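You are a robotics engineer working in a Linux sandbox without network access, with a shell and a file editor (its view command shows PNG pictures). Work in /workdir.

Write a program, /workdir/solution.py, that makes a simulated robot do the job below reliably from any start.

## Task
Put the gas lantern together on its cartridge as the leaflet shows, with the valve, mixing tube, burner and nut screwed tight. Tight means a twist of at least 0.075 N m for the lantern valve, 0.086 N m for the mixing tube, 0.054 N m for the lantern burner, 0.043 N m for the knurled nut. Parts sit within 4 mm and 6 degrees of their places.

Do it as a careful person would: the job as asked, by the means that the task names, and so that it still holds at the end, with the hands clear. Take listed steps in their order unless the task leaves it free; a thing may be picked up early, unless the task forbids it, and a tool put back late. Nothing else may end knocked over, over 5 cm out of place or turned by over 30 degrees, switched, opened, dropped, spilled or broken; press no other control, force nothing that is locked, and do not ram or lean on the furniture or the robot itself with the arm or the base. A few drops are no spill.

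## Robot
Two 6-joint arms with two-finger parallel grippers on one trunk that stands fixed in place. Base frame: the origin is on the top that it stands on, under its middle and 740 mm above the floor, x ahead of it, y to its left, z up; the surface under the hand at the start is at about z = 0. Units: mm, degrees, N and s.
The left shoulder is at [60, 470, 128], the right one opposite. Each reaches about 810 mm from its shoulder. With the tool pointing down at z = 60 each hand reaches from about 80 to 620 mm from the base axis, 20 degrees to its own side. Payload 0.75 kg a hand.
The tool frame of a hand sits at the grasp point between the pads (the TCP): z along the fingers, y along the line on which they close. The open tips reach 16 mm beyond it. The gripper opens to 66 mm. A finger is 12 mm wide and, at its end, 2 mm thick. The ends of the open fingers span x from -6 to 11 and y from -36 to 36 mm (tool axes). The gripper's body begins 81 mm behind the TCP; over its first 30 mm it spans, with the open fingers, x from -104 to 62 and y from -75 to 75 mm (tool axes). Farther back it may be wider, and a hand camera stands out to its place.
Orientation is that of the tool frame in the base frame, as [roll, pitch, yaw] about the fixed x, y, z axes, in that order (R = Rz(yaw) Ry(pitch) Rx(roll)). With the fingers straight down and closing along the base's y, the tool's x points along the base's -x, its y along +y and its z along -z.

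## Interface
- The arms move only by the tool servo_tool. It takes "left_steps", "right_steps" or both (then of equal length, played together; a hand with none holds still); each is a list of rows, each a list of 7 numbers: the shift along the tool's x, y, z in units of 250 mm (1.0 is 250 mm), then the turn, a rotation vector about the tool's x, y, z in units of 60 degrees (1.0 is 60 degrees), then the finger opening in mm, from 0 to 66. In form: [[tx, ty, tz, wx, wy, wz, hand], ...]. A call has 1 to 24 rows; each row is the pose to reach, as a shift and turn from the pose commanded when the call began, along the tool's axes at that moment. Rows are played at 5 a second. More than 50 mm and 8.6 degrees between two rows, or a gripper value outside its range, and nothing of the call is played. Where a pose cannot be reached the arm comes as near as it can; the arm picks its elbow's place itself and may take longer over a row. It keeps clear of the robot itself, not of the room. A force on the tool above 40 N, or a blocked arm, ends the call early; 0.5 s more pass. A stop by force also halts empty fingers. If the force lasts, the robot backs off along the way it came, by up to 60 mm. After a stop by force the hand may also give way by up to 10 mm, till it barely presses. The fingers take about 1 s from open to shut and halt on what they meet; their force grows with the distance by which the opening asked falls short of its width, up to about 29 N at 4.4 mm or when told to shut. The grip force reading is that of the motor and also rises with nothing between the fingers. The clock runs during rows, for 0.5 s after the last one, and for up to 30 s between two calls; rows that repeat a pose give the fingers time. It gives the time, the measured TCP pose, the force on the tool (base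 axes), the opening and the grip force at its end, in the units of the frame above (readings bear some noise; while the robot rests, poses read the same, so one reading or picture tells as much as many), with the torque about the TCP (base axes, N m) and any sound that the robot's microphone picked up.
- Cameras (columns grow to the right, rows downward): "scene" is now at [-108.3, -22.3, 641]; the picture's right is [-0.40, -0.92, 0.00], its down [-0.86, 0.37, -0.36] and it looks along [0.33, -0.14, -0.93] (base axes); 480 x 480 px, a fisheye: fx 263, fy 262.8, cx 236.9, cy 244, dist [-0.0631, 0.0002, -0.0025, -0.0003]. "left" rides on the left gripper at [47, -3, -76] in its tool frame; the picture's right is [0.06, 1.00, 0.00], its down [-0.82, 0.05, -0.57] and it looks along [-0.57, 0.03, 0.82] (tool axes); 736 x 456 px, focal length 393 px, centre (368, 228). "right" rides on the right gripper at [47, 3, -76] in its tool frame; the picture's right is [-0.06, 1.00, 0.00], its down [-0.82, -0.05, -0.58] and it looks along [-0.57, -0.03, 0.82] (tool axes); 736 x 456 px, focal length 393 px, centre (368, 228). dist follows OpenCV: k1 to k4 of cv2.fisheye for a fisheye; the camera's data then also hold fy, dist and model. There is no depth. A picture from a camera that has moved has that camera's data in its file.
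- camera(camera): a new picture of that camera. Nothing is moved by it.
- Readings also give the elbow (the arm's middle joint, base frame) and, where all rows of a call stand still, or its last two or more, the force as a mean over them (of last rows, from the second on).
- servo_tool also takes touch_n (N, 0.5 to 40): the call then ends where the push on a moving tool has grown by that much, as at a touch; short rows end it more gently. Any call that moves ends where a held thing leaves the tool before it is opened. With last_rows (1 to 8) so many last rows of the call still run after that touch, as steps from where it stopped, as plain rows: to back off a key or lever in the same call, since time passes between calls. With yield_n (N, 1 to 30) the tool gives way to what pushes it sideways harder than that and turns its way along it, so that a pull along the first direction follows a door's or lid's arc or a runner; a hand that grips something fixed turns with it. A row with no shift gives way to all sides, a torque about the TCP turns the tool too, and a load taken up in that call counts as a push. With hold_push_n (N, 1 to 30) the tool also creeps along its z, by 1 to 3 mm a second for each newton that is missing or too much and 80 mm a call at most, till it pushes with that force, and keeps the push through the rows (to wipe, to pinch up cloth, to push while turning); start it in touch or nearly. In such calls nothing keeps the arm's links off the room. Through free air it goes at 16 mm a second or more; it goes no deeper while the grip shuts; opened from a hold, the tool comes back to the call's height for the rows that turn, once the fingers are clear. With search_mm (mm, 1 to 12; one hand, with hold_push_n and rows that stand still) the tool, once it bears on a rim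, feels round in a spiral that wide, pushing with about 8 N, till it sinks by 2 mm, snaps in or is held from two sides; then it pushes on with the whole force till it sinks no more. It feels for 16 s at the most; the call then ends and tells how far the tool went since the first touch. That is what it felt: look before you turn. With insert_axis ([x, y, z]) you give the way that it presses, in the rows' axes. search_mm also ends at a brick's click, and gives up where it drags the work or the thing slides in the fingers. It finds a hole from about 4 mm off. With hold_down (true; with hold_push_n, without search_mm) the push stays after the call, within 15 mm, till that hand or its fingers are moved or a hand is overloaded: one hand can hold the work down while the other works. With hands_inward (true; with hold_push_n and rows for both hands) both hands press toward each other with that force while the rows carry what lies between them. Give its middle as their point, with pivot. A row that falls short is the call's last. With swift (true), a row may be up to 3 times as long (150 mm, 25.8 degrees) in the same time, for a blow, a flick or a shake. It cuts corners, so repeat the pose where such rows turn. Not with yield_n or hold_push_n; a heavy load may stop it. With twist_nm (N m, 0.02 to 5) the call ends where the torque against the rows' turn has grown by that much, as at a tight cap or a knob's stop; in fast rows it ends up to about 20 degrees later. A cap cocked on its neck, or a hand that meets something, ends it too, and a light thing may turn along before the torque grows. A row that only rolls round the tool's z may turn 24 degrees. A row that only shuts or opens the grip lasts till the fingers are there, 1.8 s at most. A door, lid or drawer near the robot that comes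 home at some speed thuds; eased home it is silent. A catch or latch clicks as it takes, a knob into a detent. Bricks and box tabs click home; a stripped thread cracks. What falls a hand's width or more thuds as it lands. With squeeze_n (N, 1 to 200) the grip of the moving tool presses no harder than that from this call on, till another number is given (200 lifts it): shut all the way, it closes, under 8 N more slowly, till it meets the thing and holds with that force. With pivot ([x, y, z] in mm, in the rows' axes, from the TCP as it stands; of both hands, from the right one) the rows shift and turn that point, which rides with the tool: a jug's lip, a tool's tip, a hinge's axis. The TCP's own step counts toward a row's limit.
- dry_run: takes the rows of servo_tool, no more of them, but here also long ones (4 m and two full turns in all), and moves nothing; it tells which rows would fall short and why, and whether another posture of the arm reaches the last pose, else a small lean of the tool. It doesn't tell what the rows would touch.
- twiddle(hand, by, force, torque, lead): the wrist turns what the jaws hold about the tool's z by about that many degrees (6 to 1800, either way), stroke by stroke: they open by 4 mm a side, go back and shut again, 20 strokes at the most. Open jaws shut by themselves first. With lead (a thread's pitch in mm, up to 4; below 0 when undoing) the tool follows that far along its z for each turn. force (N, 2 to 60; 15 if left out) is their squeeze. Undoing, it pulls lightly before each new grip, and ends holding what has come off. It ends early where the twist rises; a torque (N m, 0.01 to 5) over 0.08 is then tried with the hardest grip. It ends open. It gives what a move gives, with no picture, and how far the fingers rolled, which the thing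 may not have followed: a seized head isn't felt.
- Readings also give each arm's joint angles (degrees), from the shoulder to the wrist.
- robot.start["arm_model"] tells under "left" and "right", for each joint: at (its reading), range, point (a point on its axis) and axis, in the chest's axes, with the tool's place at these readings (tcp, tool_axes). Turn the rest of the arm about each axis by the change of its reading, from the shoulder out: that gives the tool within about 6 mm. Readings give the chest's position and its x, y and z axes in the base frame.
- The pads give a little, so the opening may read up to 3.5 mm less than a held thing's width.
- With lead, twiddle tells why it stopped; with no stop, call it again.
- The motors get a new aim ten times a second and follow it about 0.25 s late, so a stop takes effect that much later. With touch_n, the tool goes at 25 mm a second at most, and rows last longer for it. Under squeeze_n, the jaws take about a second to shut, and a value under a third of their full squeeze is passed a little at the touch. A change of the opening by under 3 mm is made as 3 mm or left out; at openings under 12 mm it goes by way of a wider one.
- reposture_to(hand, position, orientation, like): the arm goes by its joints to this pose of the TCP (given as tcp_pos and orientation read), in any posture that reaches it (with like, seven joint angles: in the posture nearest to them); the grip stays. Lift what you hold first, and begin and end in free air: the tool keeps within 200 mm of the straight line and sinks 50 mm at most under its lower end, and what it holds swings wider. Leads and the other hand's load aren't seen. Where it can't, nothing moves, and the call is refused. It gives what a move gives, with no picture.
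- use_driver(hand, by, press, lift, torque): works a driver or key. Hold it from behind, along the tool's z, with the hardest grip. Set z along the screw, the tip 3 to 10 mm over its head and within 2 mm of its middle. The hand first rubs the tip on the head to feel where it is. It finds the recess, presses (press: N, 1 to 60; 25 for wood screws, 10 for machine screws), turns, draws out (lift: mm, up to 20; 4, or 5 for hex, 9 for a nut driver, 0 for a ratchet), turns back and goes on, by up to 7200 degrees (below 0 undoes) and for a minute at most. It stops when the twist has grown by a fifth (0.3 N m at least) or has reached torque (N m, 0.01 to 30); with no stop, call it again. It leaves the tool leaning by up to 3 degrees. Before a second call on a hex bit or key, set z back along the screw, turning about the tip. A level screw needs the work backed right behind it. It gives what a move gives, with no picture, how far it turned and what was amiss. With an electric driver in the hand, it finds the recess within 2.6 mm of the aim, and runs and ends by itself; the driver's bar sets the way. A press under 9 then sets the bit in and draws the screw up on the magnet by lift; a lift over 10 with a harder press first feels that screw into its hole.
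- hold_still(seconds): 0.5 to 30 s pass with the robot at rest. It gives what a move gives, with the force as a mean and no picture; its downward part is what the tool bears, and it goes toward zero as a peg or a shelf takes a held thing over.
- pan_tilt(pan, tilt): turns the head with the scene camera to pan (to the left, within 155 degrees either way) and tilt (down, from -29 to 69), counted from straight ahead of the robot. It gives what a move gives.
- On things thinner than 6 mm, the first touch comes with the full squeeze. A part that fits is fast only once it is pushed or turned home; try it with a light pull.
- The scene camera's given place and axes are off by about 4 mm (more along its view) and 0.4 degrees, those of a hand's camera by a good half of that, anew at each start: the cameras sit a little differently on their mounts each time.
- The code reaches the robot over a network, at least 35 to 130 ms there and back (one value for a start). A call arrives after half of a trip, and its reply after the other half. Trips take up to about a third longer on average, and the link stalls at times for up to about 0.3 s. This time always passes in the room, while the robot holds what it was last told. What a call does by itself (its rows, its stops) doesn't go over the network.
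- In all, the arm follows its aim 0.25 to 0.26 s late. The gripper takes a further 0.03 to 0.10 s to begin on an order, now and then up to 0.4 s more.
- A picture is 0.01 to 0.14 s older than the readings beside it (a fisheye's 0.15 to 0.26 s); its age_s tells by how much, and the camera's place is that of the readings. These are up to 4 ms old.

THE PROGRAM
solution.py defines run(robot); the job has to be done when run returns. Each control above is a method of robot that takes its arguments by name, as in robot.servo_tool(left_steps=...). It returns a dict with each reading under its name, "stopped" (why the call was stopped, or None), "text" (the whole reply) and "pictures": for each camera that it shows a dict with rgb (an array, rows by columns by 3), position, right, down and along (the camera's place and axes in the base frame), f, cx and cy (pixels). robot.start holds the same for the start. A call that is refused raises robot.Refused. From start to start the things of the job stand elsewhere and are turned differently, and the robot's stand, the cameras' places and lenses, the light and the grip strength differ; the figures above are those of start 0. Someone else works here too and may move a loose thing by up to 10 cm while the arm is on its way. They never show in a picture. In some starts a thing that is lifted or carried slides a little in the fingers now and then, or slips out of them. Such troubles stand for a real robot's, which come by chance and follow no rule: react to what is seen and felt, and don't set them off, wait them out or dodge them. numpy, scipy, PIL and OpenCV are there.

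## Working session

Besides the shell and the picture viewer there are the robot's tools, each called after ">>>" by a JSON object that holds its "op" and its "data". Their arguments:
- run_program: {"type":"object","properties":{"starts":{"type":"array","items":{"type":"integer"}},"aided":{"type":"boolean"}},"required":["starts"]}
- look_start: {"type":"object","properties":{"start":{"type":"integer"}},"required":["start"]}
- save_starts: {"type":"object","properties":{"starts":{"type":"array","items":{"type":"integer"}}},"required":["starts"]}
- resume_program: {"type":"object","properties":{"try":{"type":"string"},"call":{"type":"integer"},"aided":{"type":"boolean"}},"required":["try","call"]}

Start 0 reads:
time_s: 0.0
left_tcp_pos: [347.4, 71.4, 239.9]
left_orientation: [179.3, -0.4, -180.0]
left_ft_force: [0.2, 0.0, 1.0]
left_wrist_torque: [0.0, 0.02, 0.03]
left_gripper_width: 66.0
left_gripper_force: 0.1
left_joint angles: [54.2, 31.4, 0.0, 41.8, 0.0, 107.6, 54.1]
left_elbow: [181.2, 302.1, 353.1]
right_tcp_pos: [320.3, -151.8, 241.9]
right_orientation: [-179.4, -0.4, -180.0]
right_ft_force: [-0.5, -0.3, 0.5]
right_wrist_torque: [-0.01, -0.01, 0.01]
right_gripper_width: 66.0
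right_gripper_force: 0.0
right_joint angles: [50.7, 10.9, 0.0, 73.3, 0.0, 96.5, 50.7]
right_elbow: [133.1, -380.9, 411.0]
chest position: [-0.0, 0.1, 128.1]
chest axes: [[1.0, 0.0, 0.0], [0.0, 1.0, 0.0], [0.0, 0.0, 1.0]]
head pan, tilt: [-23.3, 68.8]
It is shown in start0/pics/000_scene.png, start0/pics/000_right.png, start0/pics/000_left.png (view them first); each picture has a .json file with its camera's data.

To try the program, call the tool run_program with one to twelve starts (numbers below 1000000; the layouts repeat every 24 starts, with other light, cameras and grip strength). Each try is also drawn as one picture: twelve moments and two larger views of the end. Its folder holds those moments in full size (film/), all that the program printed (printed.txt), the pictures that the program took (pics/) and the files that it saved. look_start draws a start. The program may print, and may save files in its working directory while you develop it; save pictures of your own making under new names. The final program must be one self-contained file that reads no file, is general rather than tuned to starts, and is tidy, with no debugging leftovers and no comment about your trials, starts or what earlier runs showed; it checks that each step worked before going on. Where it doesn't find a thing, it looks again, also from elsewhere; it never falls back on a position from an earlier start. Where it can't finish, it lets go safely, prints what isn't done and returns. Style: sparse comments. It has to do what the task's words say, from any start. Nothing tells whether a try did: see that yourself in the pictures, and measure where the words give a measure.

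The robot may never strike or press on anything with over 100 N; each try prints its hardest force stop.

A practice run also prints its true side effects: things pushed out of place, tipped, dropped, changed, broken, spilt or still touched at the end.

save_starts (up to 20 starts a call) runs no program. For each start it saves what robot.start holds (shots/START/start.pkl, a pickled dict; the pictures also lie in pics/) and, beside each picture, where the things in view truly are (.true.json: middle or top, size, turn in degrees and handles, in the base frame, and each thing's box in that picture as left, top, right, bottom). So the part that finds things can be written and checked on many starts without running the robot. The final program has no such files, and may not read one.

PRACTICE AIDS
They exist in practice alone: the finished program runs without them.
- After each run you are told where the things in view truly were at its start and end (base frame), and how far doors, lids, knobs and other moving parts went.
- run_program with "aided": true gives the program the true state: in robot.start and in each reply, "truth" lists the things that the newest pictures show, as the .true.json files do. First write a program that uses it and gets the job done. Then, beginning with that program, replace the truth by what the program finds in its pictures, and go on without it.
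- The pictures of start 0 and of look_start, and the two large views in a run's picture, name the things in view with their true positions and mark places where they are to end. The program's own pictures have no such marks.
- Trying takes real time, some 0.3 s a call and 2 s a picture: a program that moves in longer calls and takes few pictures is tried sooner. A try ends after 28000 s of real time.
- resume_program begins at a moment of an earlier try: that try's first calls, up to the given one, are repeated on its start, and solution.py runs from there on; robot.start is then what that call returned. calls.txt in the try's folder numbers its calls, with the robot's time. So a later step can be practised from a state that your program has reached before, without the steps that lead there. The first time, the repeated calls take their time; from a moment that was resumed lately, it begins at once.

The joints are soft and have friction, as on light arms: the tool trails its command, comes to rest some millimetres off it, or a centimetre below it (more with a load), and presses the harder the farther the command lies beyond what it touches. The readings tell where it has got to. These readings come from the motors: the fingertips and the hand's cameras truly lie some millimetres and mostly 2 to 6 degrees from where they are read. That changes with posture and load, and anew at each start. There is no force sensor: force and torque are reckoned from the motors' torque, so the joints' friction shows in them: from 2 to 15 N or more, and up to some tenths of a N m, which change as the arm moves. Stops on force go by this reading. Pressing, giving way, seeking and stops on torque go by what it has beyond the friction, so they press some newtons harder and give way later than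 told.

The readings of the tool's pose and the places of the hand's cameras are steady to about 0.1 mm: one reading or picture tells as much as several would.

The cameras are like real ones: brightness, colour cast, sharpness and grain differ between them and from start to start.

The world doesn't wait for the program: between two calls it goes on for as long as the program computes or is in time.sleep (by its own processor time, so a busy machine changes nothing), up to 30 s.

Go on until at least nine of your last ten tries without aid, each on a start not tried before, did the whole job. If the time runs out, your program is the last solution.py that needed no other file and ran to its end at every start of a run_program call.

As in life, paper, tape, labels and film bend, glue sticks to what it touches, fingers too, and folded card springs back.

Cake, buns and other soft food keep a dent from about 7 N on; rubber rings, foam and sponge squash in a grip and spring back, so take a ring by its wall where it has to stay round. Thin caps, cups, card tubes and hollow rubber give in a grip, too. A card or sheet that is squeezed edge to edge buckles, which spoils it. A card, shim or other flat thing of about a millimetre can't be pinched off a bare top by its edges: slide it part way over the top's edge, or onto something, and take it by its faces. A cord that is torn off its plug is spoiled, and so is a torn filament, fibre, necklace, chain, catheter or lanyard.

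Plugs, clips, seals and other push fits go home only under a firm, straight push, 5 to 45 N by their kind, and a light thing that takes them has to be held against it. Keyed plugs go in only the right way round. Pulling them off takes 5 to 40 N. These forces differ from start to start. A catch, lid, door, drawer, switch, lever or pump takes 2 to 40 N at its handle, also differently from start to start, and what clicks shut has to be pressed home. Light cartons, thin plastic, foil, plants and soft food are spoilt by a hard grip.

```bash
cd /workdir; ls -laR . | head -50; cat start0/pics/*.json; nproc; free -g; python3 -c "import cv2, scipy, numpy; print(cv2.__version__, scipy.__version__, numpy.__version__)"; pip list 2>/dev/null
```

```text
.:
total 16
drwxr-xr-x  4 agent agent 4096 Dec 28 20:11 .
drwxr-xr-x 22 root  root  4096 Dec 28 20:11 ..
drwxr-xr-x  2 agent agent 4096 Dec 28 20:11 pics
drwxr-xr-x  3 agent agent 4096 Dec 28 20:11 start0

./pics:
total 8
drwxr-xr-x 2 agent agent 4096 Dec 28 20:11 .
drwxr-xr-x 4 agent agent 4096 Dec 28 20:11 ..

./start0:
total 12
drwxr-xr-x 3 agent agent 4096 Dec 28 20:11 .
drwxr-xr-x 4 agent agent 4096 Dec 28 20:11 ..
drwxr-xr-x 2 agent agent 4096 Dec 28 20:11 pics

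./start0/pics:
total 1084
drwxr-xr-x 2 agent agent   4096 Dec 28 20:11 .
drwxr-xr-x 3 agent agent   4096 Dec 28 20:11 ..
-rw-r--r-- 1 agent agent    193 Jan  1  1970 000_left.json
-rw-r--r-- 1 agent agent 361440 Jan  1  1970 000_left.png
-rw-r--r-- 1 agent agent    197 Jan  1  1970 000_right.json
-rw-r--r-- 1 agent agent 383711 Jan  1  1970 000_right.png
-rw-r--r-- 1 agent agent    274 Jan  1  1970 000_scene.json
-rw-r--r-- 1 agent agent 336293 Jan  1  1970 000_scene.png
{"position": [301.8, 67.4, 316.4], "right": [-0.0595, 0.9982, 0.0118], "down": [0.8213, 0.0422, 0.569], "along": [0.5674, 0.0437, -0.8222], "f": 392.8, "cx": 368.0, "cy": 228.0, "age_s": 0.096}{"position": [274.0, -147.8, 319.1], "right": [0.0596, 0.9982, -0.0116], "down": [0.821, -0.0424, 0.5695], "along": [0.5679, -0.0436, -0.8219], "f": 392.8, "cx": 368.0, "cy": 228.0, "age_s": 0.111}{"position": [-108.3, -22.3, 641.0], "right": [-0.3962, -0.9182, 0.0], "down": [-0.8558, 0.3693, -0.3624], "along": [0.3327, -0.1436, -0.932], "f": 263.0, "cx": 236.9, "cy": 244.0, "fy": 262.8, "dist": [-0.0631, 0.0002, -0.0025, -0.0003], "model": "fisheye", "age_s": 0.206}2
               total        used        free      shared  buff/cache   available
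Mem:               3           0           3           0           0           3
Swap:              0           0           0
4.12.0 1.16.1 2.3.5
```

View /workdir/start0/pics/000_scene.png

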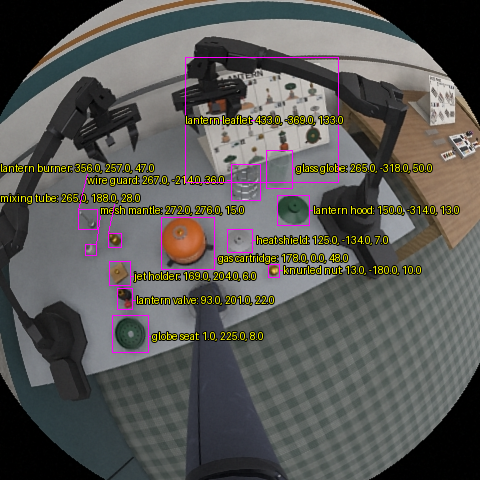

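View /workdir/start0/pics/000_right.png

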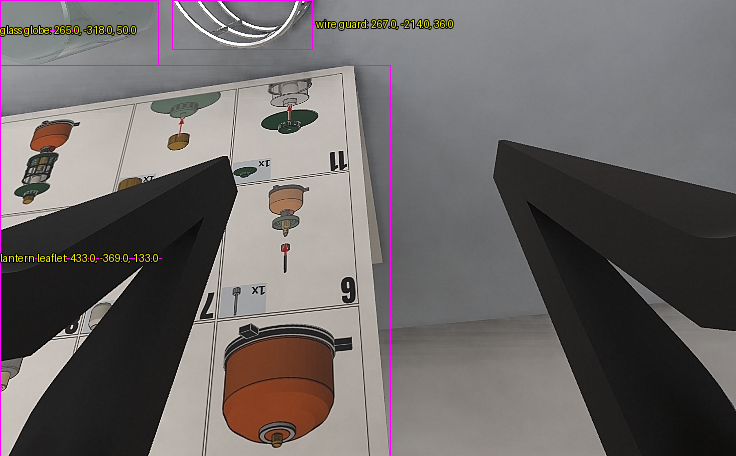

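View /workdir/start0/pics/000_left.png

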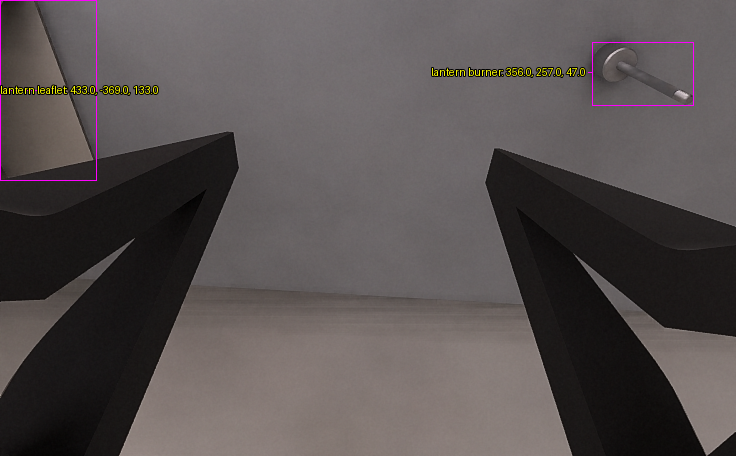

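>>> {"op": "save_starts", "data": {"starts": [0,1,2,3,4,5,6,7,8,9,10,11]}}

```text
shots/0: start.pkl, pics/000_scene.true.json, pics/000_right.true.json, pics/000_left.true.json
shots/1: start.pkl, pics/000_scene.true.json, pics/000_right.true.json, pics/000_left.true.json
shots/2: start.pkl, pics/000_scene.true.json, pics/000_right.true.json, pics/000_left.true.json
shots/3: start.pkl, pics/000_scene.true.json, pics/000_right.true.json, pics/000_left.true.json
shots/4: start.pkl, pics/000_scene.true.json, pics/000_right.true.json, pics/000_left.true.json
shots/5: start.pkl, pics/000_scene.true.json, pics/000_right.true.json, pics/000_left.true.json
shots/6: start.pkl, pics/000_scene.true.json, pics/000_right.true.json, pics/000_left.true.json
shots/7: start.pkl, pics/000_scene.true.json, pics/000_right.true.json, pics/000_left.true.json
shots/8: start.pkl, pics/000_scene.true.json, pics/000_right.true.json, pics/000_left.true.json
shots/9: start.pkl, pics/000_scene.true.json, pics/000_right.true.json, pics/000_left.true.json
shots/10: start.pkl, pics/000_scene.true.json, pics/000_right.true.json, pics/000_left.true.json
shots/11: start.pkl, pics/000_scene.true.json, pics/000_right.true.json, pics/000_left.true.json
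```

>>> {"op": "look_start", "data": {"start": 1}}

```text
time_s: 0.0
left_tcp_pos: [348.5, 65.7, 240.4]
left_orientation: [179.4, -0.4, 180.0]
left_ft_force: [0.3, -0.8, 0.4]
left_wrist_torque: [0.02, 0.02, -0.02]
left_gripper_width: 66.1
left_gripper_force: 0.0
left_joint angles: [54.5, 33.4, 0.0, 38.3, 0.0, 109.2, 54.4]
left_elbow: [185.0, 295.0, 345.9]
right_tcp_pos: [398.9, -358.0, 271.1]
right_orientation: [-179.7, -0.5, -180.0]
right_ft_force: [0.4, -0.7, -0.1]
right_wrist_torque: [-0.04, 0.02, 0.01]
right_gripper_width: 66.1
right_gripper_force: 0.0
right_joint angles: [18.3, 0.5, 0.0, 81.3, -0.1, 98.9, 18.2]
right_elbow: [119.2, -450.0, 428.0]
chest position: [-0.2, 0.0, 128.1]
chest axes: [[1.0, 0.0004, 0.0], [-0.0004, 1.0, 0.0], [0.0, 0.0, 1.0]]
head pan, tilt: [-31.5, 68.8]
pictures: runs/002_start1/pics/000_scene.png, runs/002_start1/pics/000_right.png, runs/002_start1/pics/000_left.png
```

>>> {"op": "save_starts", "data": {"starts": [12,13,14,15,16,17,18,19,20,21,22,23]}}

```text
shots/12: start.pkl, pics/000_scene.true.json, pics/000_right.true.json, pics/000_left.true.json
shots/13: start.pkl, pics/000_scene.true.json, pics/000_right.true.json, pics/000_left.true.json
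shots/14: start.pkl, pics/000_scene.true.json, pics/000_right.true.json, pics/000_left.true.json
shots/15: start.pkl, pics/000_scene.true.json, pics/000_right.true.json, pics/000_left.true.json
shots/16: start.pkl, pics/000_scene.true.json, pics/000_right.true.json, pics/000_left.true.json
shots/17: start.pkl, pics/000_scene.true.json, pics/000_right.true.json, pics/000_left.true.json
shots/18: start.pkl, pics/000_scene.true.json, pics/000_right.true.json, pics/000_left.true.json
shots/19: start.pkl, pics/000_scene.true.json, pics/000_right.true.json, pics/000_left.true.json
shots/20: start.pkl, pics/000_scene.true.json, pics/000_right.true.json, pics/000_left.true.json
shots/21: start.pkl, pics/000_scene.true.json, pics/000_right.true.json, pics/000_left.true.json
shots/22: start.pkl, pics/000_scene.true.json, pics/000_right.true.json, pics/000_left.true.json
shots/23: start.pkl, pics/000_scene.true.json, pics/000_right.true.json, pics/000_left.true.json
```

View /workdir/runs/002_start1/pics/000_scene.png

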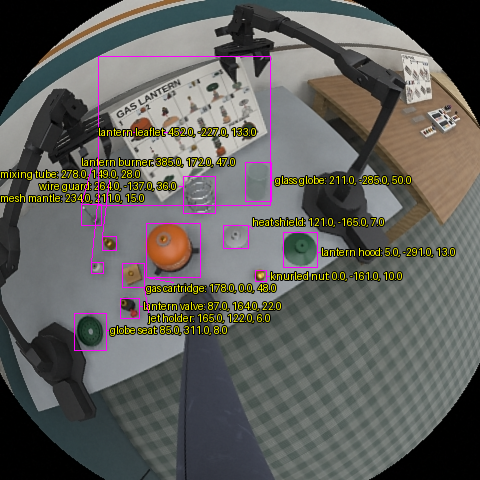

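```bash
cd /workdir; python3 -c "
import json,pickle
names=None
for s in range(24):
    t=json.load(open(f'shots/{s}/pics/000_scene.true.json'))['things']
    st=pickle.load(open(f'shots/{s}/start.pkl','rb'))
    d={x['name']:x for x in t}
    if names is None: names=sorted(d); print(names)
    print(s,' '.join('%s(%d,%d,%d)'%(n.split()[-1][:5],*d[n]['centre'][:2],d[n]['yaw']) if n in d else n+' NONE' for n in names))
    print('    ',[k for k in d if k not in names], st['left_tcp_pos'],st['right_tcp_pos'],st['head pan, tilt'],st['chest position'],st['pictures']['scene']['position'], d['lantern leaflet']['size'],d['gas cartridge']['size'],d['lantern burner']['size'],d['mixing tube']['size'])
"
python3 -c "
from PIL import Image
for k in range(4):
    im=Image.new('RGB',(480*3,480*2))
    for i in range(6):
        im.paste(Image.open(f'/workdir/shots/{k*6+i}/pics/000_scene.png'),((i%3)*480,(i//3)*480))
    im.save(f'/workdir/pics/sheet{k}.png')
"
```

```text
['gas cartridge', 'glass globe', 'globe seat', 'heat shield', 'jet holder', 'knurled nut', 'lantern burner', 'lantern hood', 'lantern leaflet', 'lantern valve', 'mesh mantle', 'mixing tube', 'wire guard']
0 cartr(178,0,-90) globe(265,-318,-88) seat(1,225,-90) shiel(125,-134,-90) holde(169,204,-77) nut(13,-180,-110) burne(356,257,-89) hood(150,-314,-77) leafl(433,-369,-89) valve(93,201,-87) mantl(272,276,-87) tube(265,188,-87) guard(267,-214,-82)
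     [] [347.4, 71.4, 239.9] [320.3, -151.8, 241.9] [-23.3, 68.8] [-0.0, 0.1, 128.1] [-108.3  -22.3  641. ] [420.0, 193.0, 265.0] [135.0, 131.0, 95.0] [24.0, 24.0, 94.0] [28.0, 28.0, 55.0]
1 cartr(178,0,-90) globe(211,-285,-59) seat(85,311,-91) shiel(121,-165,-87) holde(165,122,-96) nut(0,-161,-101) burne(385,172,-90) hood(5,-291,-85) leafl(452,-227,-80) valve(87,164,-79) mantl(234,211,-96) tube(278,149,-63) guard(264,-137,-88)
     [] [348.5, 65.7, 240.4] [398.9, -358.0, 271.1] [-31.5, 68.8] [-0.2, 0.0, 128.1] [-111.9  -29.5  641. ] [420.0, 193.0, 265.0] [135.0, 131.0, 95.0] [24.0, 24.0, 94.0] [28.0, 28.0, 55.0]
2 cartr(178,50,-90) globe(251,-295,-66) seat(12,214,-75) shiel(129,-80,-103) holde(190,199,-101) nut(22,-134,-103) burne(236,337,-77) hood(87,-234,-61) leafl(462,-255,-102) valve(-13,113,-70) mantl(102,313,-57) tube(265,229,-63) guard(241,-128,-112)
     [] [351.1, 228.6, 242.5] [337.3, -109.8, 241.5] [8.8, 64.6] [-0.0, 0.1, 128.0] [-99.    9.3 645.3] [420.0, 193.0, 265.0] [135.0, 131.0, 95.0] [24.0, 24.0, 94.0] [28.0, 28.0, 55.0]
3 cartr(178,0,-90) globe(268,-275,-97) seat(43,201,-80) shiel(118,-129,-81) holde(140,128,-124) nut(22,-94,-126) burne(368,217,-88) hood(126,-314,-120) leafl(442,-330,-90) valve(54,93,-69) mantl(269,276,-106) tube(326,98,-62) guard(345,-49,-95)
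     [] [340.9, 97.4, 240.4] [306.2, -178.4, 242.4] [-16.0, 68.8] [-0.0, -0.0, 127.8] [-105.8  -15.6  641. ] [420.0, 193.0, 265.0] [135.0, 131.0, 95.0] [24.0, 24.0, 94.0] [28.0, 28.0, 55.0]
4 cartr(178,0,-90) globe(197,-341,-98) seat(64,293,-101) shiel(138,-139,-88) holde(262,135,-119) nut(60,-120,-115) burne(324,174,-69) hood(100,-290,-90) leafl(463,-200,-96) valve(-10,95,-58) mantl(145,159,-74) tube(340,75,-73) guard(242,-176,-63)
     ['gas jet'] [287.4, 45.7, 269.8] [273.8, -225.1, 306.1] [17.3, 68.8] [0.0, 0.1, 128.0] [-106.2   16.7  641. ] [420.0, 193.0, 265.0] [135.0, 131.0, 95.0] [24.0, 24.0, 94.0] [28.0, 28.0, 55.0]
5 cartr(178,0,-90) globe(293,-321,-91) seat(82,300,-119) shiel(198,-135,-58) holde(164,181,-117) nut(48,-114,-75) burne(380,151,-103) hood(63,-281,-106) leafl(500,-277,-91) valve(75,143,-70) mantl(266,235,-106) tube(350,43,-98) guard(339,-54,-78)
     [] [284.7, 56.9, 270.6] [300.7, -188.0, 293.5] [-16.8, 68.8] [0.0, 0.0, 128.0] [-106.   -16.3  641. ] [420.0, 193.0, 265.0] [135.0, 131.0, 95.0] [24.0, 24.0, 94.0] [28.0, 28.0, 55.0]
6 cartr(178,0,-90) globe(286,-293,-65) seat(62,292,-96) shiel(155,-189,-82) holde(169,131,-98) nut(17,-101,-70) burne(330,169,-88) hood(-6,-268,-89) leafl(504,-331,-92) valve(51,110,-123) mantl(42,174,-84) tube(259,138,-103) guard(332,-91,-115)
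     [] [341.6, 94.9, 240.7] [341.0, -242.2, 263.4] [9.9, 68.8] [-0.1, 0.0, 127.9] [-104.5    9.6  641. ] [420.0, 193.0, 265.0] [135.0, 131.0, 95.0] [24.0, 24.0, 94.0] [28.0, 28.0, 55.0]
7 cartr(178,50,-90) globe(229,-270,-100) seat(58,208,-83) shiel(97,-104,-84) holde(158,261,-90) nut(30,-130,-104) burne(379,211,-108) hood(23,-223,-101) leafl(424,-235,-90) valve(-10,100,-97) mantl(247,329,-110) tube(227,185,-79) guard(231,-132,-89)
     [] [352.1, 226.7, 241.7] [337.2, -108.5, 241.3] [-27.9, 63.9] [0.0, -0.1, 127.9] [-104.6  -29.3  646.1] [420.0, 193.0, 265.0] [135.0, 131.0, 95.0] [24.0, 24.0, 94.0] [28.0, 28.0, 55.0]
8 cartr(178,50,-90) globe(266,-261,-98) seat(38,202,-107) shiel(150,-124,-68) holde(165,219,-116) nut(26,-160,-88) burne(284,329,-109) hood(137,-272,-54) leafl(454,-241,-100) valve(9,113,-92) mantl(64,327,-78) tube(256,216,-123) guard(265,-151,-96)
     [] [320.1, 152.0, 241.9] [275.9, -90.6, 284.9] [12.1, 67.7] [-0.0, 0.2, 127.9] [-103.5   12.   642.1] [420.0, 193.0, 265.0] [135.0, 131.0, 95.0] [24.0, 24.0, 94.0] [28.0, 28.0, 55.0]
9 cartr(178,0,-90) globe(209,-350,-111) seat(12,289,-102) shiel(132,-132,-63) holde(195,213,-113) nut(24,-129,-78) burne(301,293,-76) hood(66,-299,-118) leafl(457,-283,-89) valve(17,85,-62) mantl(175,280,-113) tube(249,139,-107) guard(287,-207,-75)
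     [] [333.2, 121.3, 240.5] [314.9, -162.4, 241.3] [16.0, 49.6] [0.1, -0.0, 128.1] [-84.9  21.6 663.7] [420.0, 193.0, 265.0] [135.0, 131.0, 95.0] [24.0, 24.0, 94.0] [28.0, 28.0, 55.0]
10 cartr(121,-100,90) globe(-5,229,97) seat(290,-355,128) shiel(217,22,86) holde(27,-228,78) nut(322,-10,52) burne(-33,-268,114) hood(225,190,122) lantern leaflet NONE valve(232,-250,66) mantl(191,-416,66) tube(21,-286,104) guard(63,116,81)Traceback (most recent call last):
  File "<string>", line 10, in <module>
    print('    ',[k for k in d if k not in names], st['left_tcp_pos'],st['right_tcp_pos'],st['head pan, tilt'],st['chest position'],st['pictures']['scene']['position'], d['lantern leaflet']['size'],d['gas cartridge']['size'],d['lantern burner']['size'],d['mixing tube']['size'])
                                                                                                                                                                         ~^^^^^^^^^^^^^^^^^^^
KeyError: 'lantern leaflet'
```

View /workdir/pics/sheet0.png

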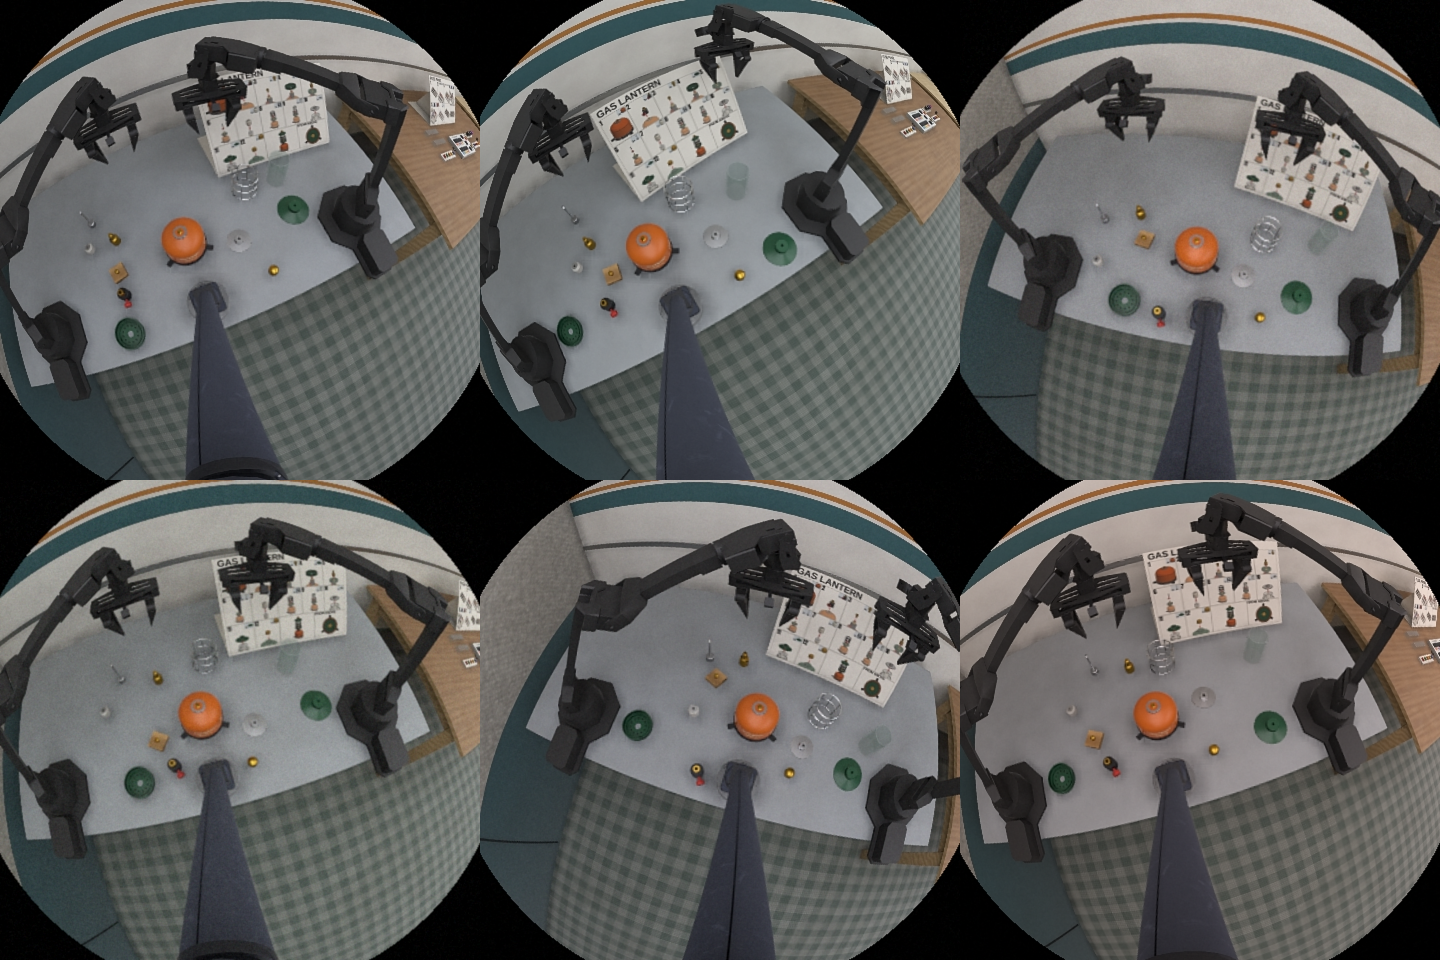

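```bash
cd /workdir; python3 -c "
import json,pickle
names=None
for s in range(10,24):
    t=json.load(open(f'shots/{s}/pics/000_scene.true.json'))['things']
    st=pickle.load(open(f'shots/{s}/start.pkl','rb'))
    d={x['name']:x for x in t}
    names=['gas cartridge', 'glass globe', 'globe seat', 'heat shield', 'jet holder', 'knurled nut', 'lantern burner', 'lantern hood', 'lantern leaflet', 'lantern valve', 'mesh mantle', 'mixing tube', 'wire guard']
    print(s,' '.join('%s(%d,%d,%d)'%(n.split()[-1][:5],*d[n]['centre'][:2],d[n]['yaw']) if n in d else n+' NONE' for n in names))
    print('    ',[d[k] for k in d if k not in names], st['left_tcp_pos'],st['right_tcp_pos'],st['head pan, tilt'],st['chest position'],st['pictures']['scene']['position'])
"; cat shots/4/pics/*.true.json | python3 -c "import sys,re; print(re.findall(r'\{\"name\": \"gas jet.*?\}',sys.stdin.read()))"

```

```text
10 cartr(121,-100,90) globe(-5,229,97) seat(290,-355,128) shiel(217,22,86) holde(27,-228,78) nut(322,-10,52) burne(-33,-268,114) hood(225,190,122) lantern leaflet NONE valve(232,-250,66) mantl(191,-416,66) tube(21,-286,104) guard(63,116,81)
     [] [300.1, 469.9, 315.9] [289.9, -361.9, 319.6] [-7.1, 60.3] [0.2, 0.1, 128.2] [-93.6  -8.3 650.1]
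11 cartr(178,0,-90) globe(233,-283,-125) seat(92,274,-82) shiel(142,-128,-78) holde(201,193,-111) nut(14,-129,-113) burne(201,328,-75) hood(51,-299,-107) leafl(457,-321,-96) valve(41,183,-74) mantl(180,257,-84) tube(365,68,-62) guard(253,-174,-113)
     [] [350.5, 56.2, 239.9] [301.1, -187.1, 290.8] [-28.4, 68.8] [0.0, 0.1, 128.2] [-110.4  -26.8  641.1]
12 cartr(178,0,-90) globe(239,-301,-96) seat(64,313,-110) shiel(64,-165,-57) holde(211,154,-123) nut(38,-66,-90) burne(231,284,-77) hood(51,-314,-69) leafl(415,-395,-90) valve(26,165,-68) mantl(117,213,-108) tube(360,56,-108) guard(310,-75,-78)
     [] [346.9, 74.7, 240.0] [306.4, -178.9, 287.7] [-21.7, 68.8] [-0.1, -0.2, 128.2] [-107.6  -20.9  641. ]
13 cartr(178,0,-90) globe(286,-294,-103) seat(82,278,-113) shiel(137,-148,-112) holde(230,160,-106) nut(42,-105,-115) burne(334,169,-58) hood(102,-282,-87) leafl(480,-242,-82) valve(56,144,-94) mantl(202,260,-98) tube(293,97,-65) guard(277,-134,-80)
     [] [276.4, 87.2, 273.8] [314.1, -163.8, 242.0] [20.3, 68.8] [0.1, 0.0, 128.0] [-107.2   19.5  641.1]
14 cartr(178,0,-90) globe(262,-295,-70) seat(55,310,-103) shiel(150,-218,-84) holde(215,132,-57) nut(40,-143,-86) burne(400,136,-107) hood(30,-283,-65) leafl(462,-217,-97) valve(64,96,-58) mantl(124,187,-69) tube(184,232,-100) guard(268,-148,-93)
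     [] [343.0, 89.8, 240.4] [279.8, -216.8, 322.1] [-0.9, 68.8] [-0.1, -0.0, 128.0] [-103.7   -0.8  641. ]
15 cartr(178,0,-90) globe(247,-299,-87) seat(16,174,-92) shiel(167,-145,-81) holde(250,120,-94) nut(75,-56,-109) burne(229,271,-109) hood(68,-281,-77) leafl(477,-209,-99) valve(30,84,-84) mantl(278,282,-77) tube(379,48,-58) guard(265,-148,-94)
     [] [281.6, 69.9, 270.9] [310.0, -170.9, 241.8] [-6.2, 50.0] [0.0, 0.1, 128.2] [-81.8  -8.5 662.1]
16 cartr(178,0,-90) globe(288,-281,-80) seat(42,296,-79) shiel(133,-195,-79) holde(219,112,-72) nut(54,-151,-77) burne(379,181,-72) hood(155,-332,-79) leafl(489,-280,-92) valve(42,183,-71) mantl(142,194,-94) tube(243,196,-52) guard(244,-143,-111)
     [] [288.3, 34.0, 239.7] [307.0, -177.1, 297.5] [-5.5, 66.1] [0.0, -0.1, 127.8] [-100.4   -5.7  643.8]
17 cartr(178,0,-90) globe(303,-271,-100) seat(49,281,-78) shiel(71,-179,-86) holde(152,134,-90) nut(71,-94,-117) burne(218,270,-81) hood(133,-304,-79) leafl(490,-314,-87) valve(24,95,-97) mantl(291,252,-70) tube(282,70,-126) guard(231,-159,-91)
     [] [333.4, 120.8, 241.2] [316.5, -157.9, 241.7] [11.8, 53.8] [0.0, -0.0, 128.1] [-87.5  15.1 658.1]
18 cartr(178,0,-90) globe(262,-278,-75) seat(32,288,-77) shiel(74,-152,-81) holde(46,87,-91) nut(2,-179,-109) burne(213,226,-108) hood(145,-310,-88) leafl(434,-311,-86) valve(9,171,-78) mantl(127,224,-57) tube(284,213,-103) guard(255,-147,-109)
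     [] [351.3, 51.1, 239.8] [287.2, -207.1, 301.2] [23.8, 56.1] [0.0, 0.0, 128.0] [-94.5  28.9 655.2]
19 cartr(178,0,-90) globe(230,-293,-60) seat(28,255,-110) shiel(128,-184,-99) holde(188,166,-83) nut(56,-210,-95) burne(324,242,-78) hood(21,-301,-72) leafl(462,-353,-96) valve(-24,129,-96) mantl(183,262,-100) tube(250,170,-63) guard(265,-127,-97)
     [] [349.0, 62.6, 240.8] [305.4, -179.7, 275.0] [2.1, 68.8] [0.0, 0.2, 128.0] [-103.6    2.   641.1]
20 cartr(178,0,-90) globe(288,-286,-74) seat(31,298,-124) shiel(168,-125,-92) holde(167,133,-125) nut(75,-128,-86) burne(219,258,-67) hood(129,-284,-102) leafl(496,-314,-85) valve(85,188,-84) mantl(170,277,-105) tube(328,130,-63) guard(298,-154,-114)
     [] [340.1, 100.6, 240.9] [304.1, -182.7, 282.3] [-7.0, 58.9] [-0.1, -0.0, 128.1] [-92.   -8.4 651.8]
21 cartr(178,0,-90) globe(281,-306,-86) seat(80,293,-64) shiel(175,-139,-90) holde(128,188,-99) nut(149,-241,-85) burne(383,183,-107) hood(55,-270,-95) leafl(447,-197,-84) valve(55,177,-71) mantl(295,290,-59) tube(281,71,-99) guard(263,-171,-87)
     [] [342.8, 90.5, 266.0] [406.8, -315.1, 241.7] [8.6, 53.6] [-0.1, 0.0, 127.9] [-86.6  11.  658.4]
22 cartr(178,0,-90) globe(275,-296,-113) seat(6,296,-78) shiel(127,-142,-112) holde(241,142,-79) nut(156,-259,-110) burne(195,329,-68) hood(47,-270,-92) leafl(467,-205,-85) valve(45,188,-115) mantl(108,318,-121) tube(354,58,-96) guard(248,-131,-102)
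     [] [288.7, 32.3, 239.9] [379.4, -326.6, 242.4] [-11.8, 53.3] [0.0, 0.0, 128.0] [-87.  -15.2 658.8]
23 cartr(178,0,-90) globe(305,-280,-52) seat(93,308,-83) shiel(177,-197,-75) holde(178,209,-81) nut(5,-134,-81) burne(329,167,-107) hood(17,-282,-122) leafl(483,-351,-93) valve(41,172,-108) mantl(198,297,-112) tube(345,44,-121) guard(295,-164,-83)
     [] [340.4, 99.9, 241.1] [319.2, -154.3, 241.4] [-15.0, 58.2] [0.0, 0.0, 128.0] [-93.  -17.9 652.7]
['{"name": "gas jet", "centre": [262.0, 135.0, 15.0], "size": [13.0, 13.0, 21.0], "yaw": -119.0, "tilt": 0, "foot_top_z": [4.0, 25.0], "box": [490, 0, 507, 6]}', '{"name": "gas jet", "centre": [262.0, 135.0, 15.0], "size": [13.0, 13.0, 21.0], "yaw": -119.0, "tilt": 0, "foot_top_z": [4.0, 25.0]}', '{"name": "gas jet", "centre": [262.0, 135.0, 15.0], "size": [13.0, 13.0, 21.0], "yaw": -119.0, "tilt": 0, "foot_top_z": [4.0, 25.0]}']
```

View /workdir/pics/sheet1.png

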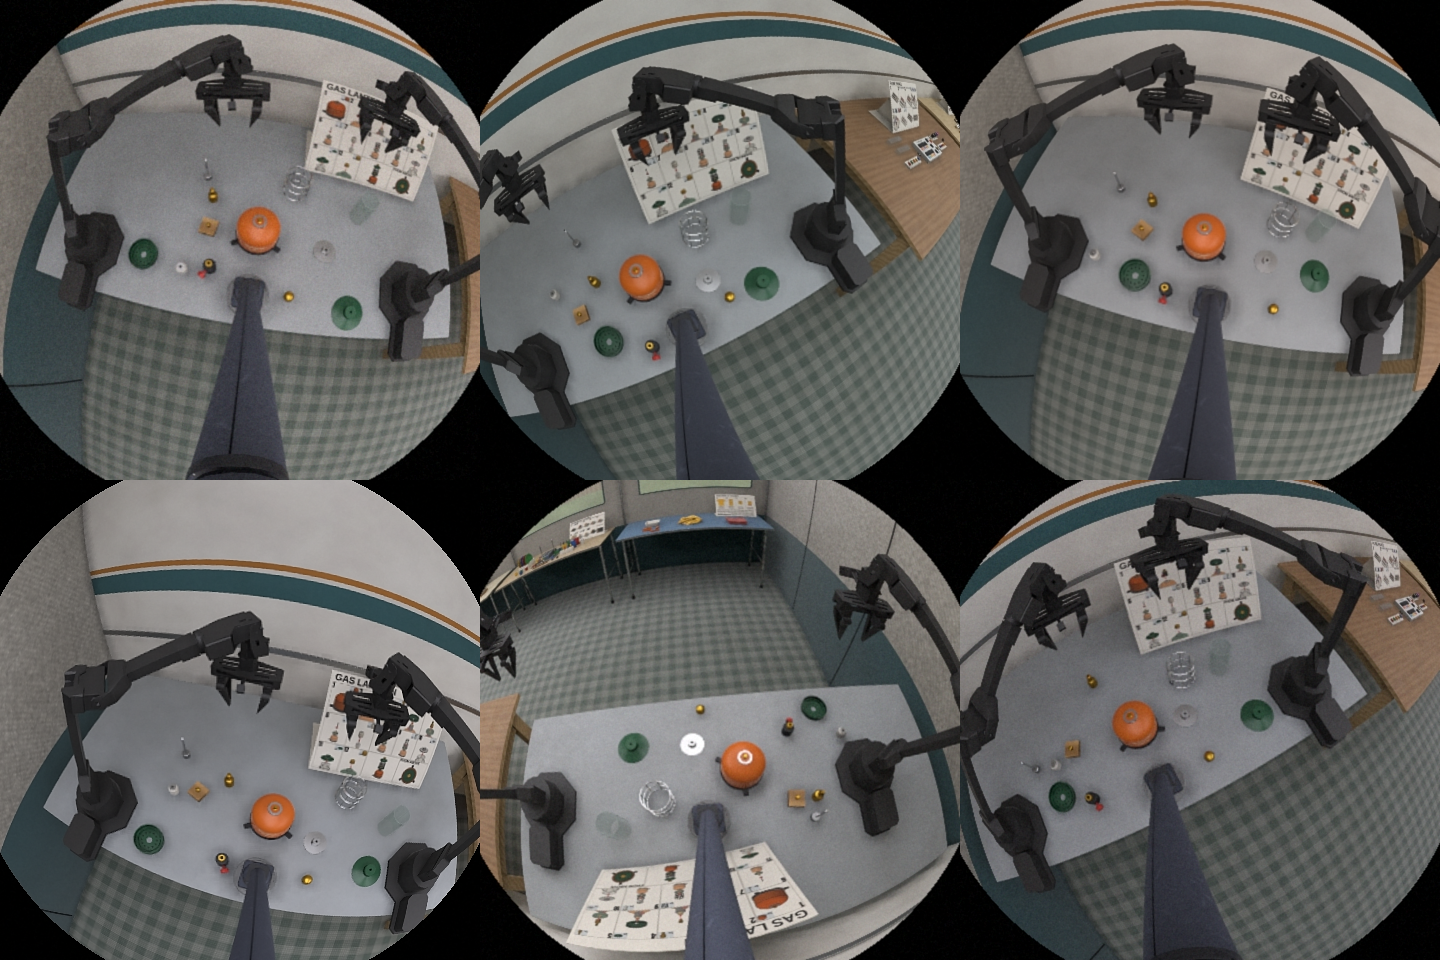

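View /workdir/pics/sheet2.png

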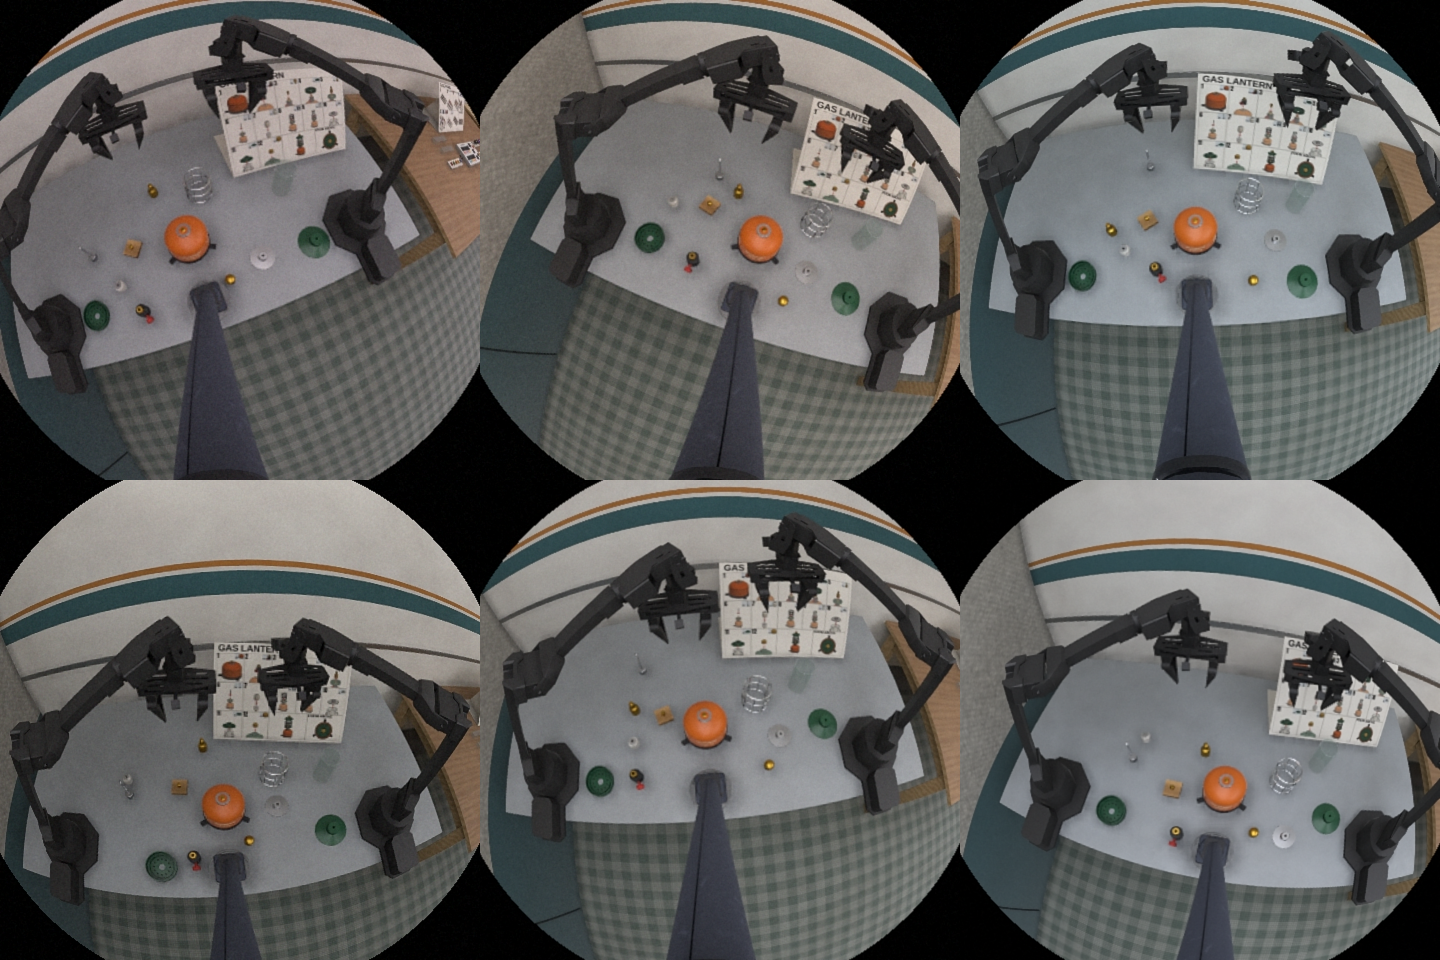

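View /workdir/pics/sheet3.png

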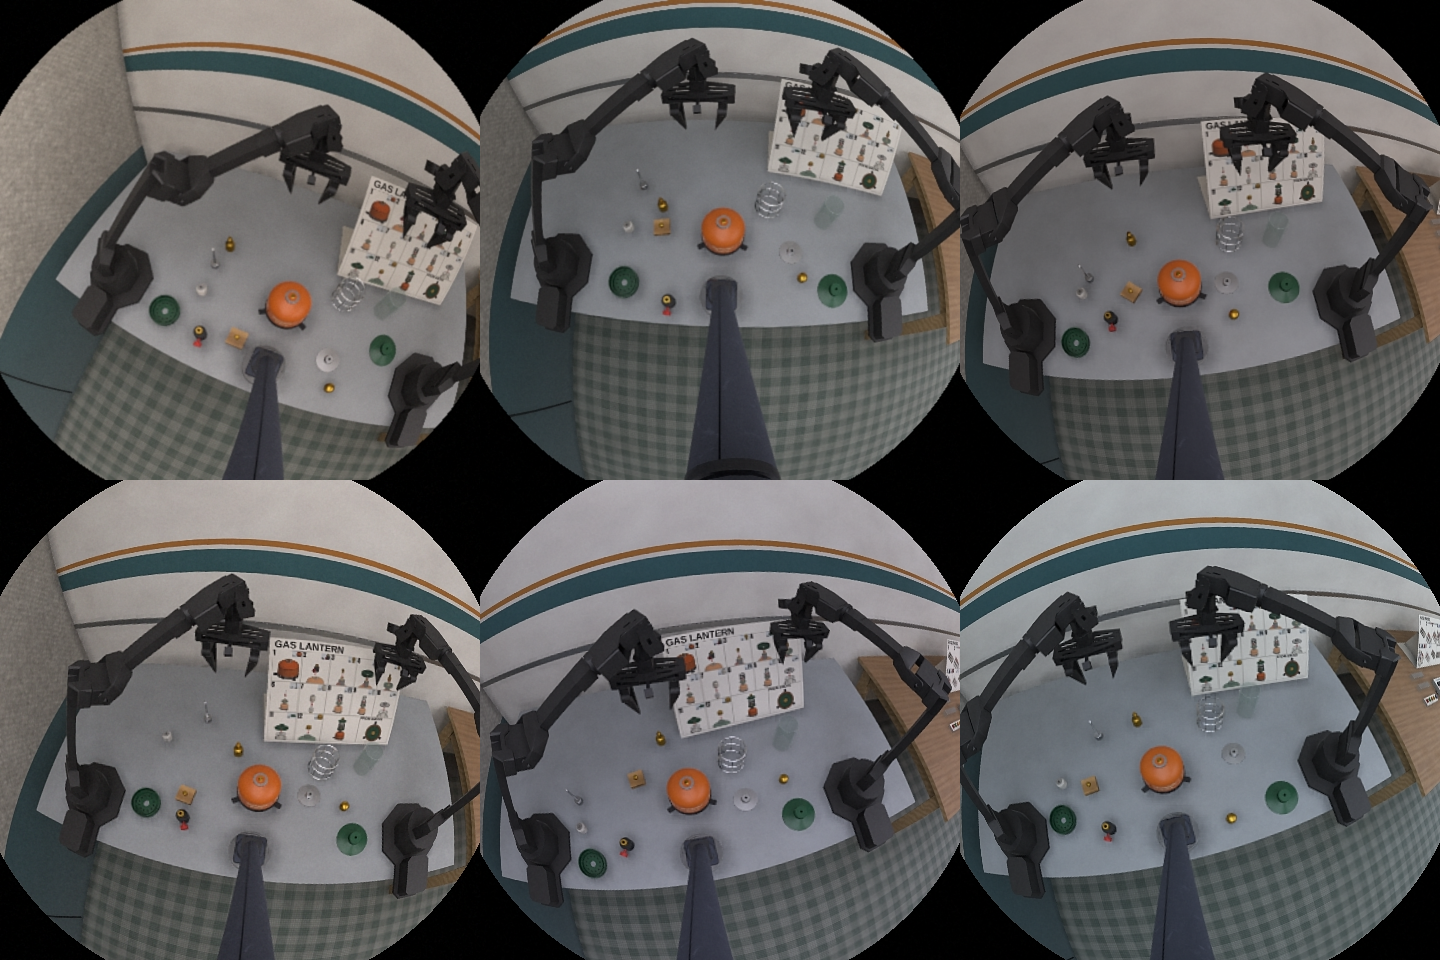

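```bash
mkdir -p /workdir/dev; cd /workdir; cat > dev/base0.py <<'EOF'
import numpy as np, time, pickle
from scipy.spatial.transform import Rotation as Rot
from PIL import Image

def rpy(o): return Rot.from_euler('xyz', o, degrees=True).as_matrix()
def down(yaw=0., tilt=0., roll=0.):
    # yaw: heading of -x tool (camera's look direction); tilt: fingers lean toward the heading
    R0=np.array([[-1,0,0],[0,1,0],[0,0,-1.]])
    return Rot.from_euler('z',yaw,degrees=True).as_matrix()@Rot.from_euler('y',-tilt,degrees=True).as_matrix()@Rot.from_euler('x',roll,degrees=True).as_matrix()@R0

class Arm:
    def __init__(s, robot, side):
        s.robot=robot; s.side=side; s.take(robot.start); s.cp=s.p.copy(); s.cR=s.R.copy(); s.g=s.w
    def take(s,r):
        s.r=r; s.p=np.array(r[s.side+'_tcp_pos']); s.R=rpy(r[s.side+'_orientation']); s.w=r[s.side+'_gripper_width']
        s.f=np.array(r[s.side+'_ft_force']); s.q=np.array(r[s.side+'_joint angles'])
    def go(s,p,R=None,g=None,step=30,astep=8,hold=0,**kw):
        p=np.array(p,float); R=s.cR if R is None else R; g=s.g if g is None else g
        while True:
            d=s.cR.T@(p-s.cp); w=Rot.from_matrix(s.cR.T@R).as_rotvec(degrees=True)
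            n=max(1,int(np.ceil(np.linalg.norm(d)/step)),int(np.ceil(np.linalg.norm(w)/astep)))
            m=min(n,24-hold)
            rows=[list(d*k/n/250)+list(w*k/n/60)+[g] for k in range(1,m+1)]
            if m==n: rows+=[rows[-1]]*hold
            rows=[[float(x) for x in r] for r in rows]
            r=s.robot.servo_tool(**{s.side+'_steps':rows},**kw); s.take(r); s.g=g
            s.cp=s.cp+s.cR@d*m/n; s.cR=s.cR@Rot.from_rotvec(w*m/n,degrees=True).as_matrix()
            if r['stopped']:
                print('STOP',r['text']); s.cp=s.p.copy(); s.cR=s.R.copy(); return r
            if m==n: return r
    def show(s,tag=''):
        print(tag,s.side,'t',s.r['time_s'],'cmd',s.cp.round(1),'err',(s.p-s.cp).round(1),'rot',Rot.from_matrix(s.R@s.cR.T).as_rotvec(degrees=True).round(1),'f',s.f,'q',s.q,'w',s.w)
EOF
cat > dev/e1.py <<'EOF'
def run(robot):
    L=Arm(robot,'left'); R=Arm(robot,'right')
    T={t['name']:t for t in robot.start['truth']}
    print(robot.start.keys())
    r=L.go([300,300,260]); print(r['text']); print(r.keys(), r['pictures'].keys())
    R.go([280,-250,330],down(0,30)); R.show()
    c=np.array(T['lantern leaflet']['centre'])
    for z in (330,260,200):
        for y in (-140,-50,50,140):
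            R.go([c[0]-150+(z-200)*0.3,c[1]+y,z],down(0,55)); R.show()
            r=robot.camera(camera='right')
    print(r['text'],r.keys()); print(r['truth'])
EOF
cat dev/base0.py dev/e1.py > solution.py
```

```text
(no output)
```

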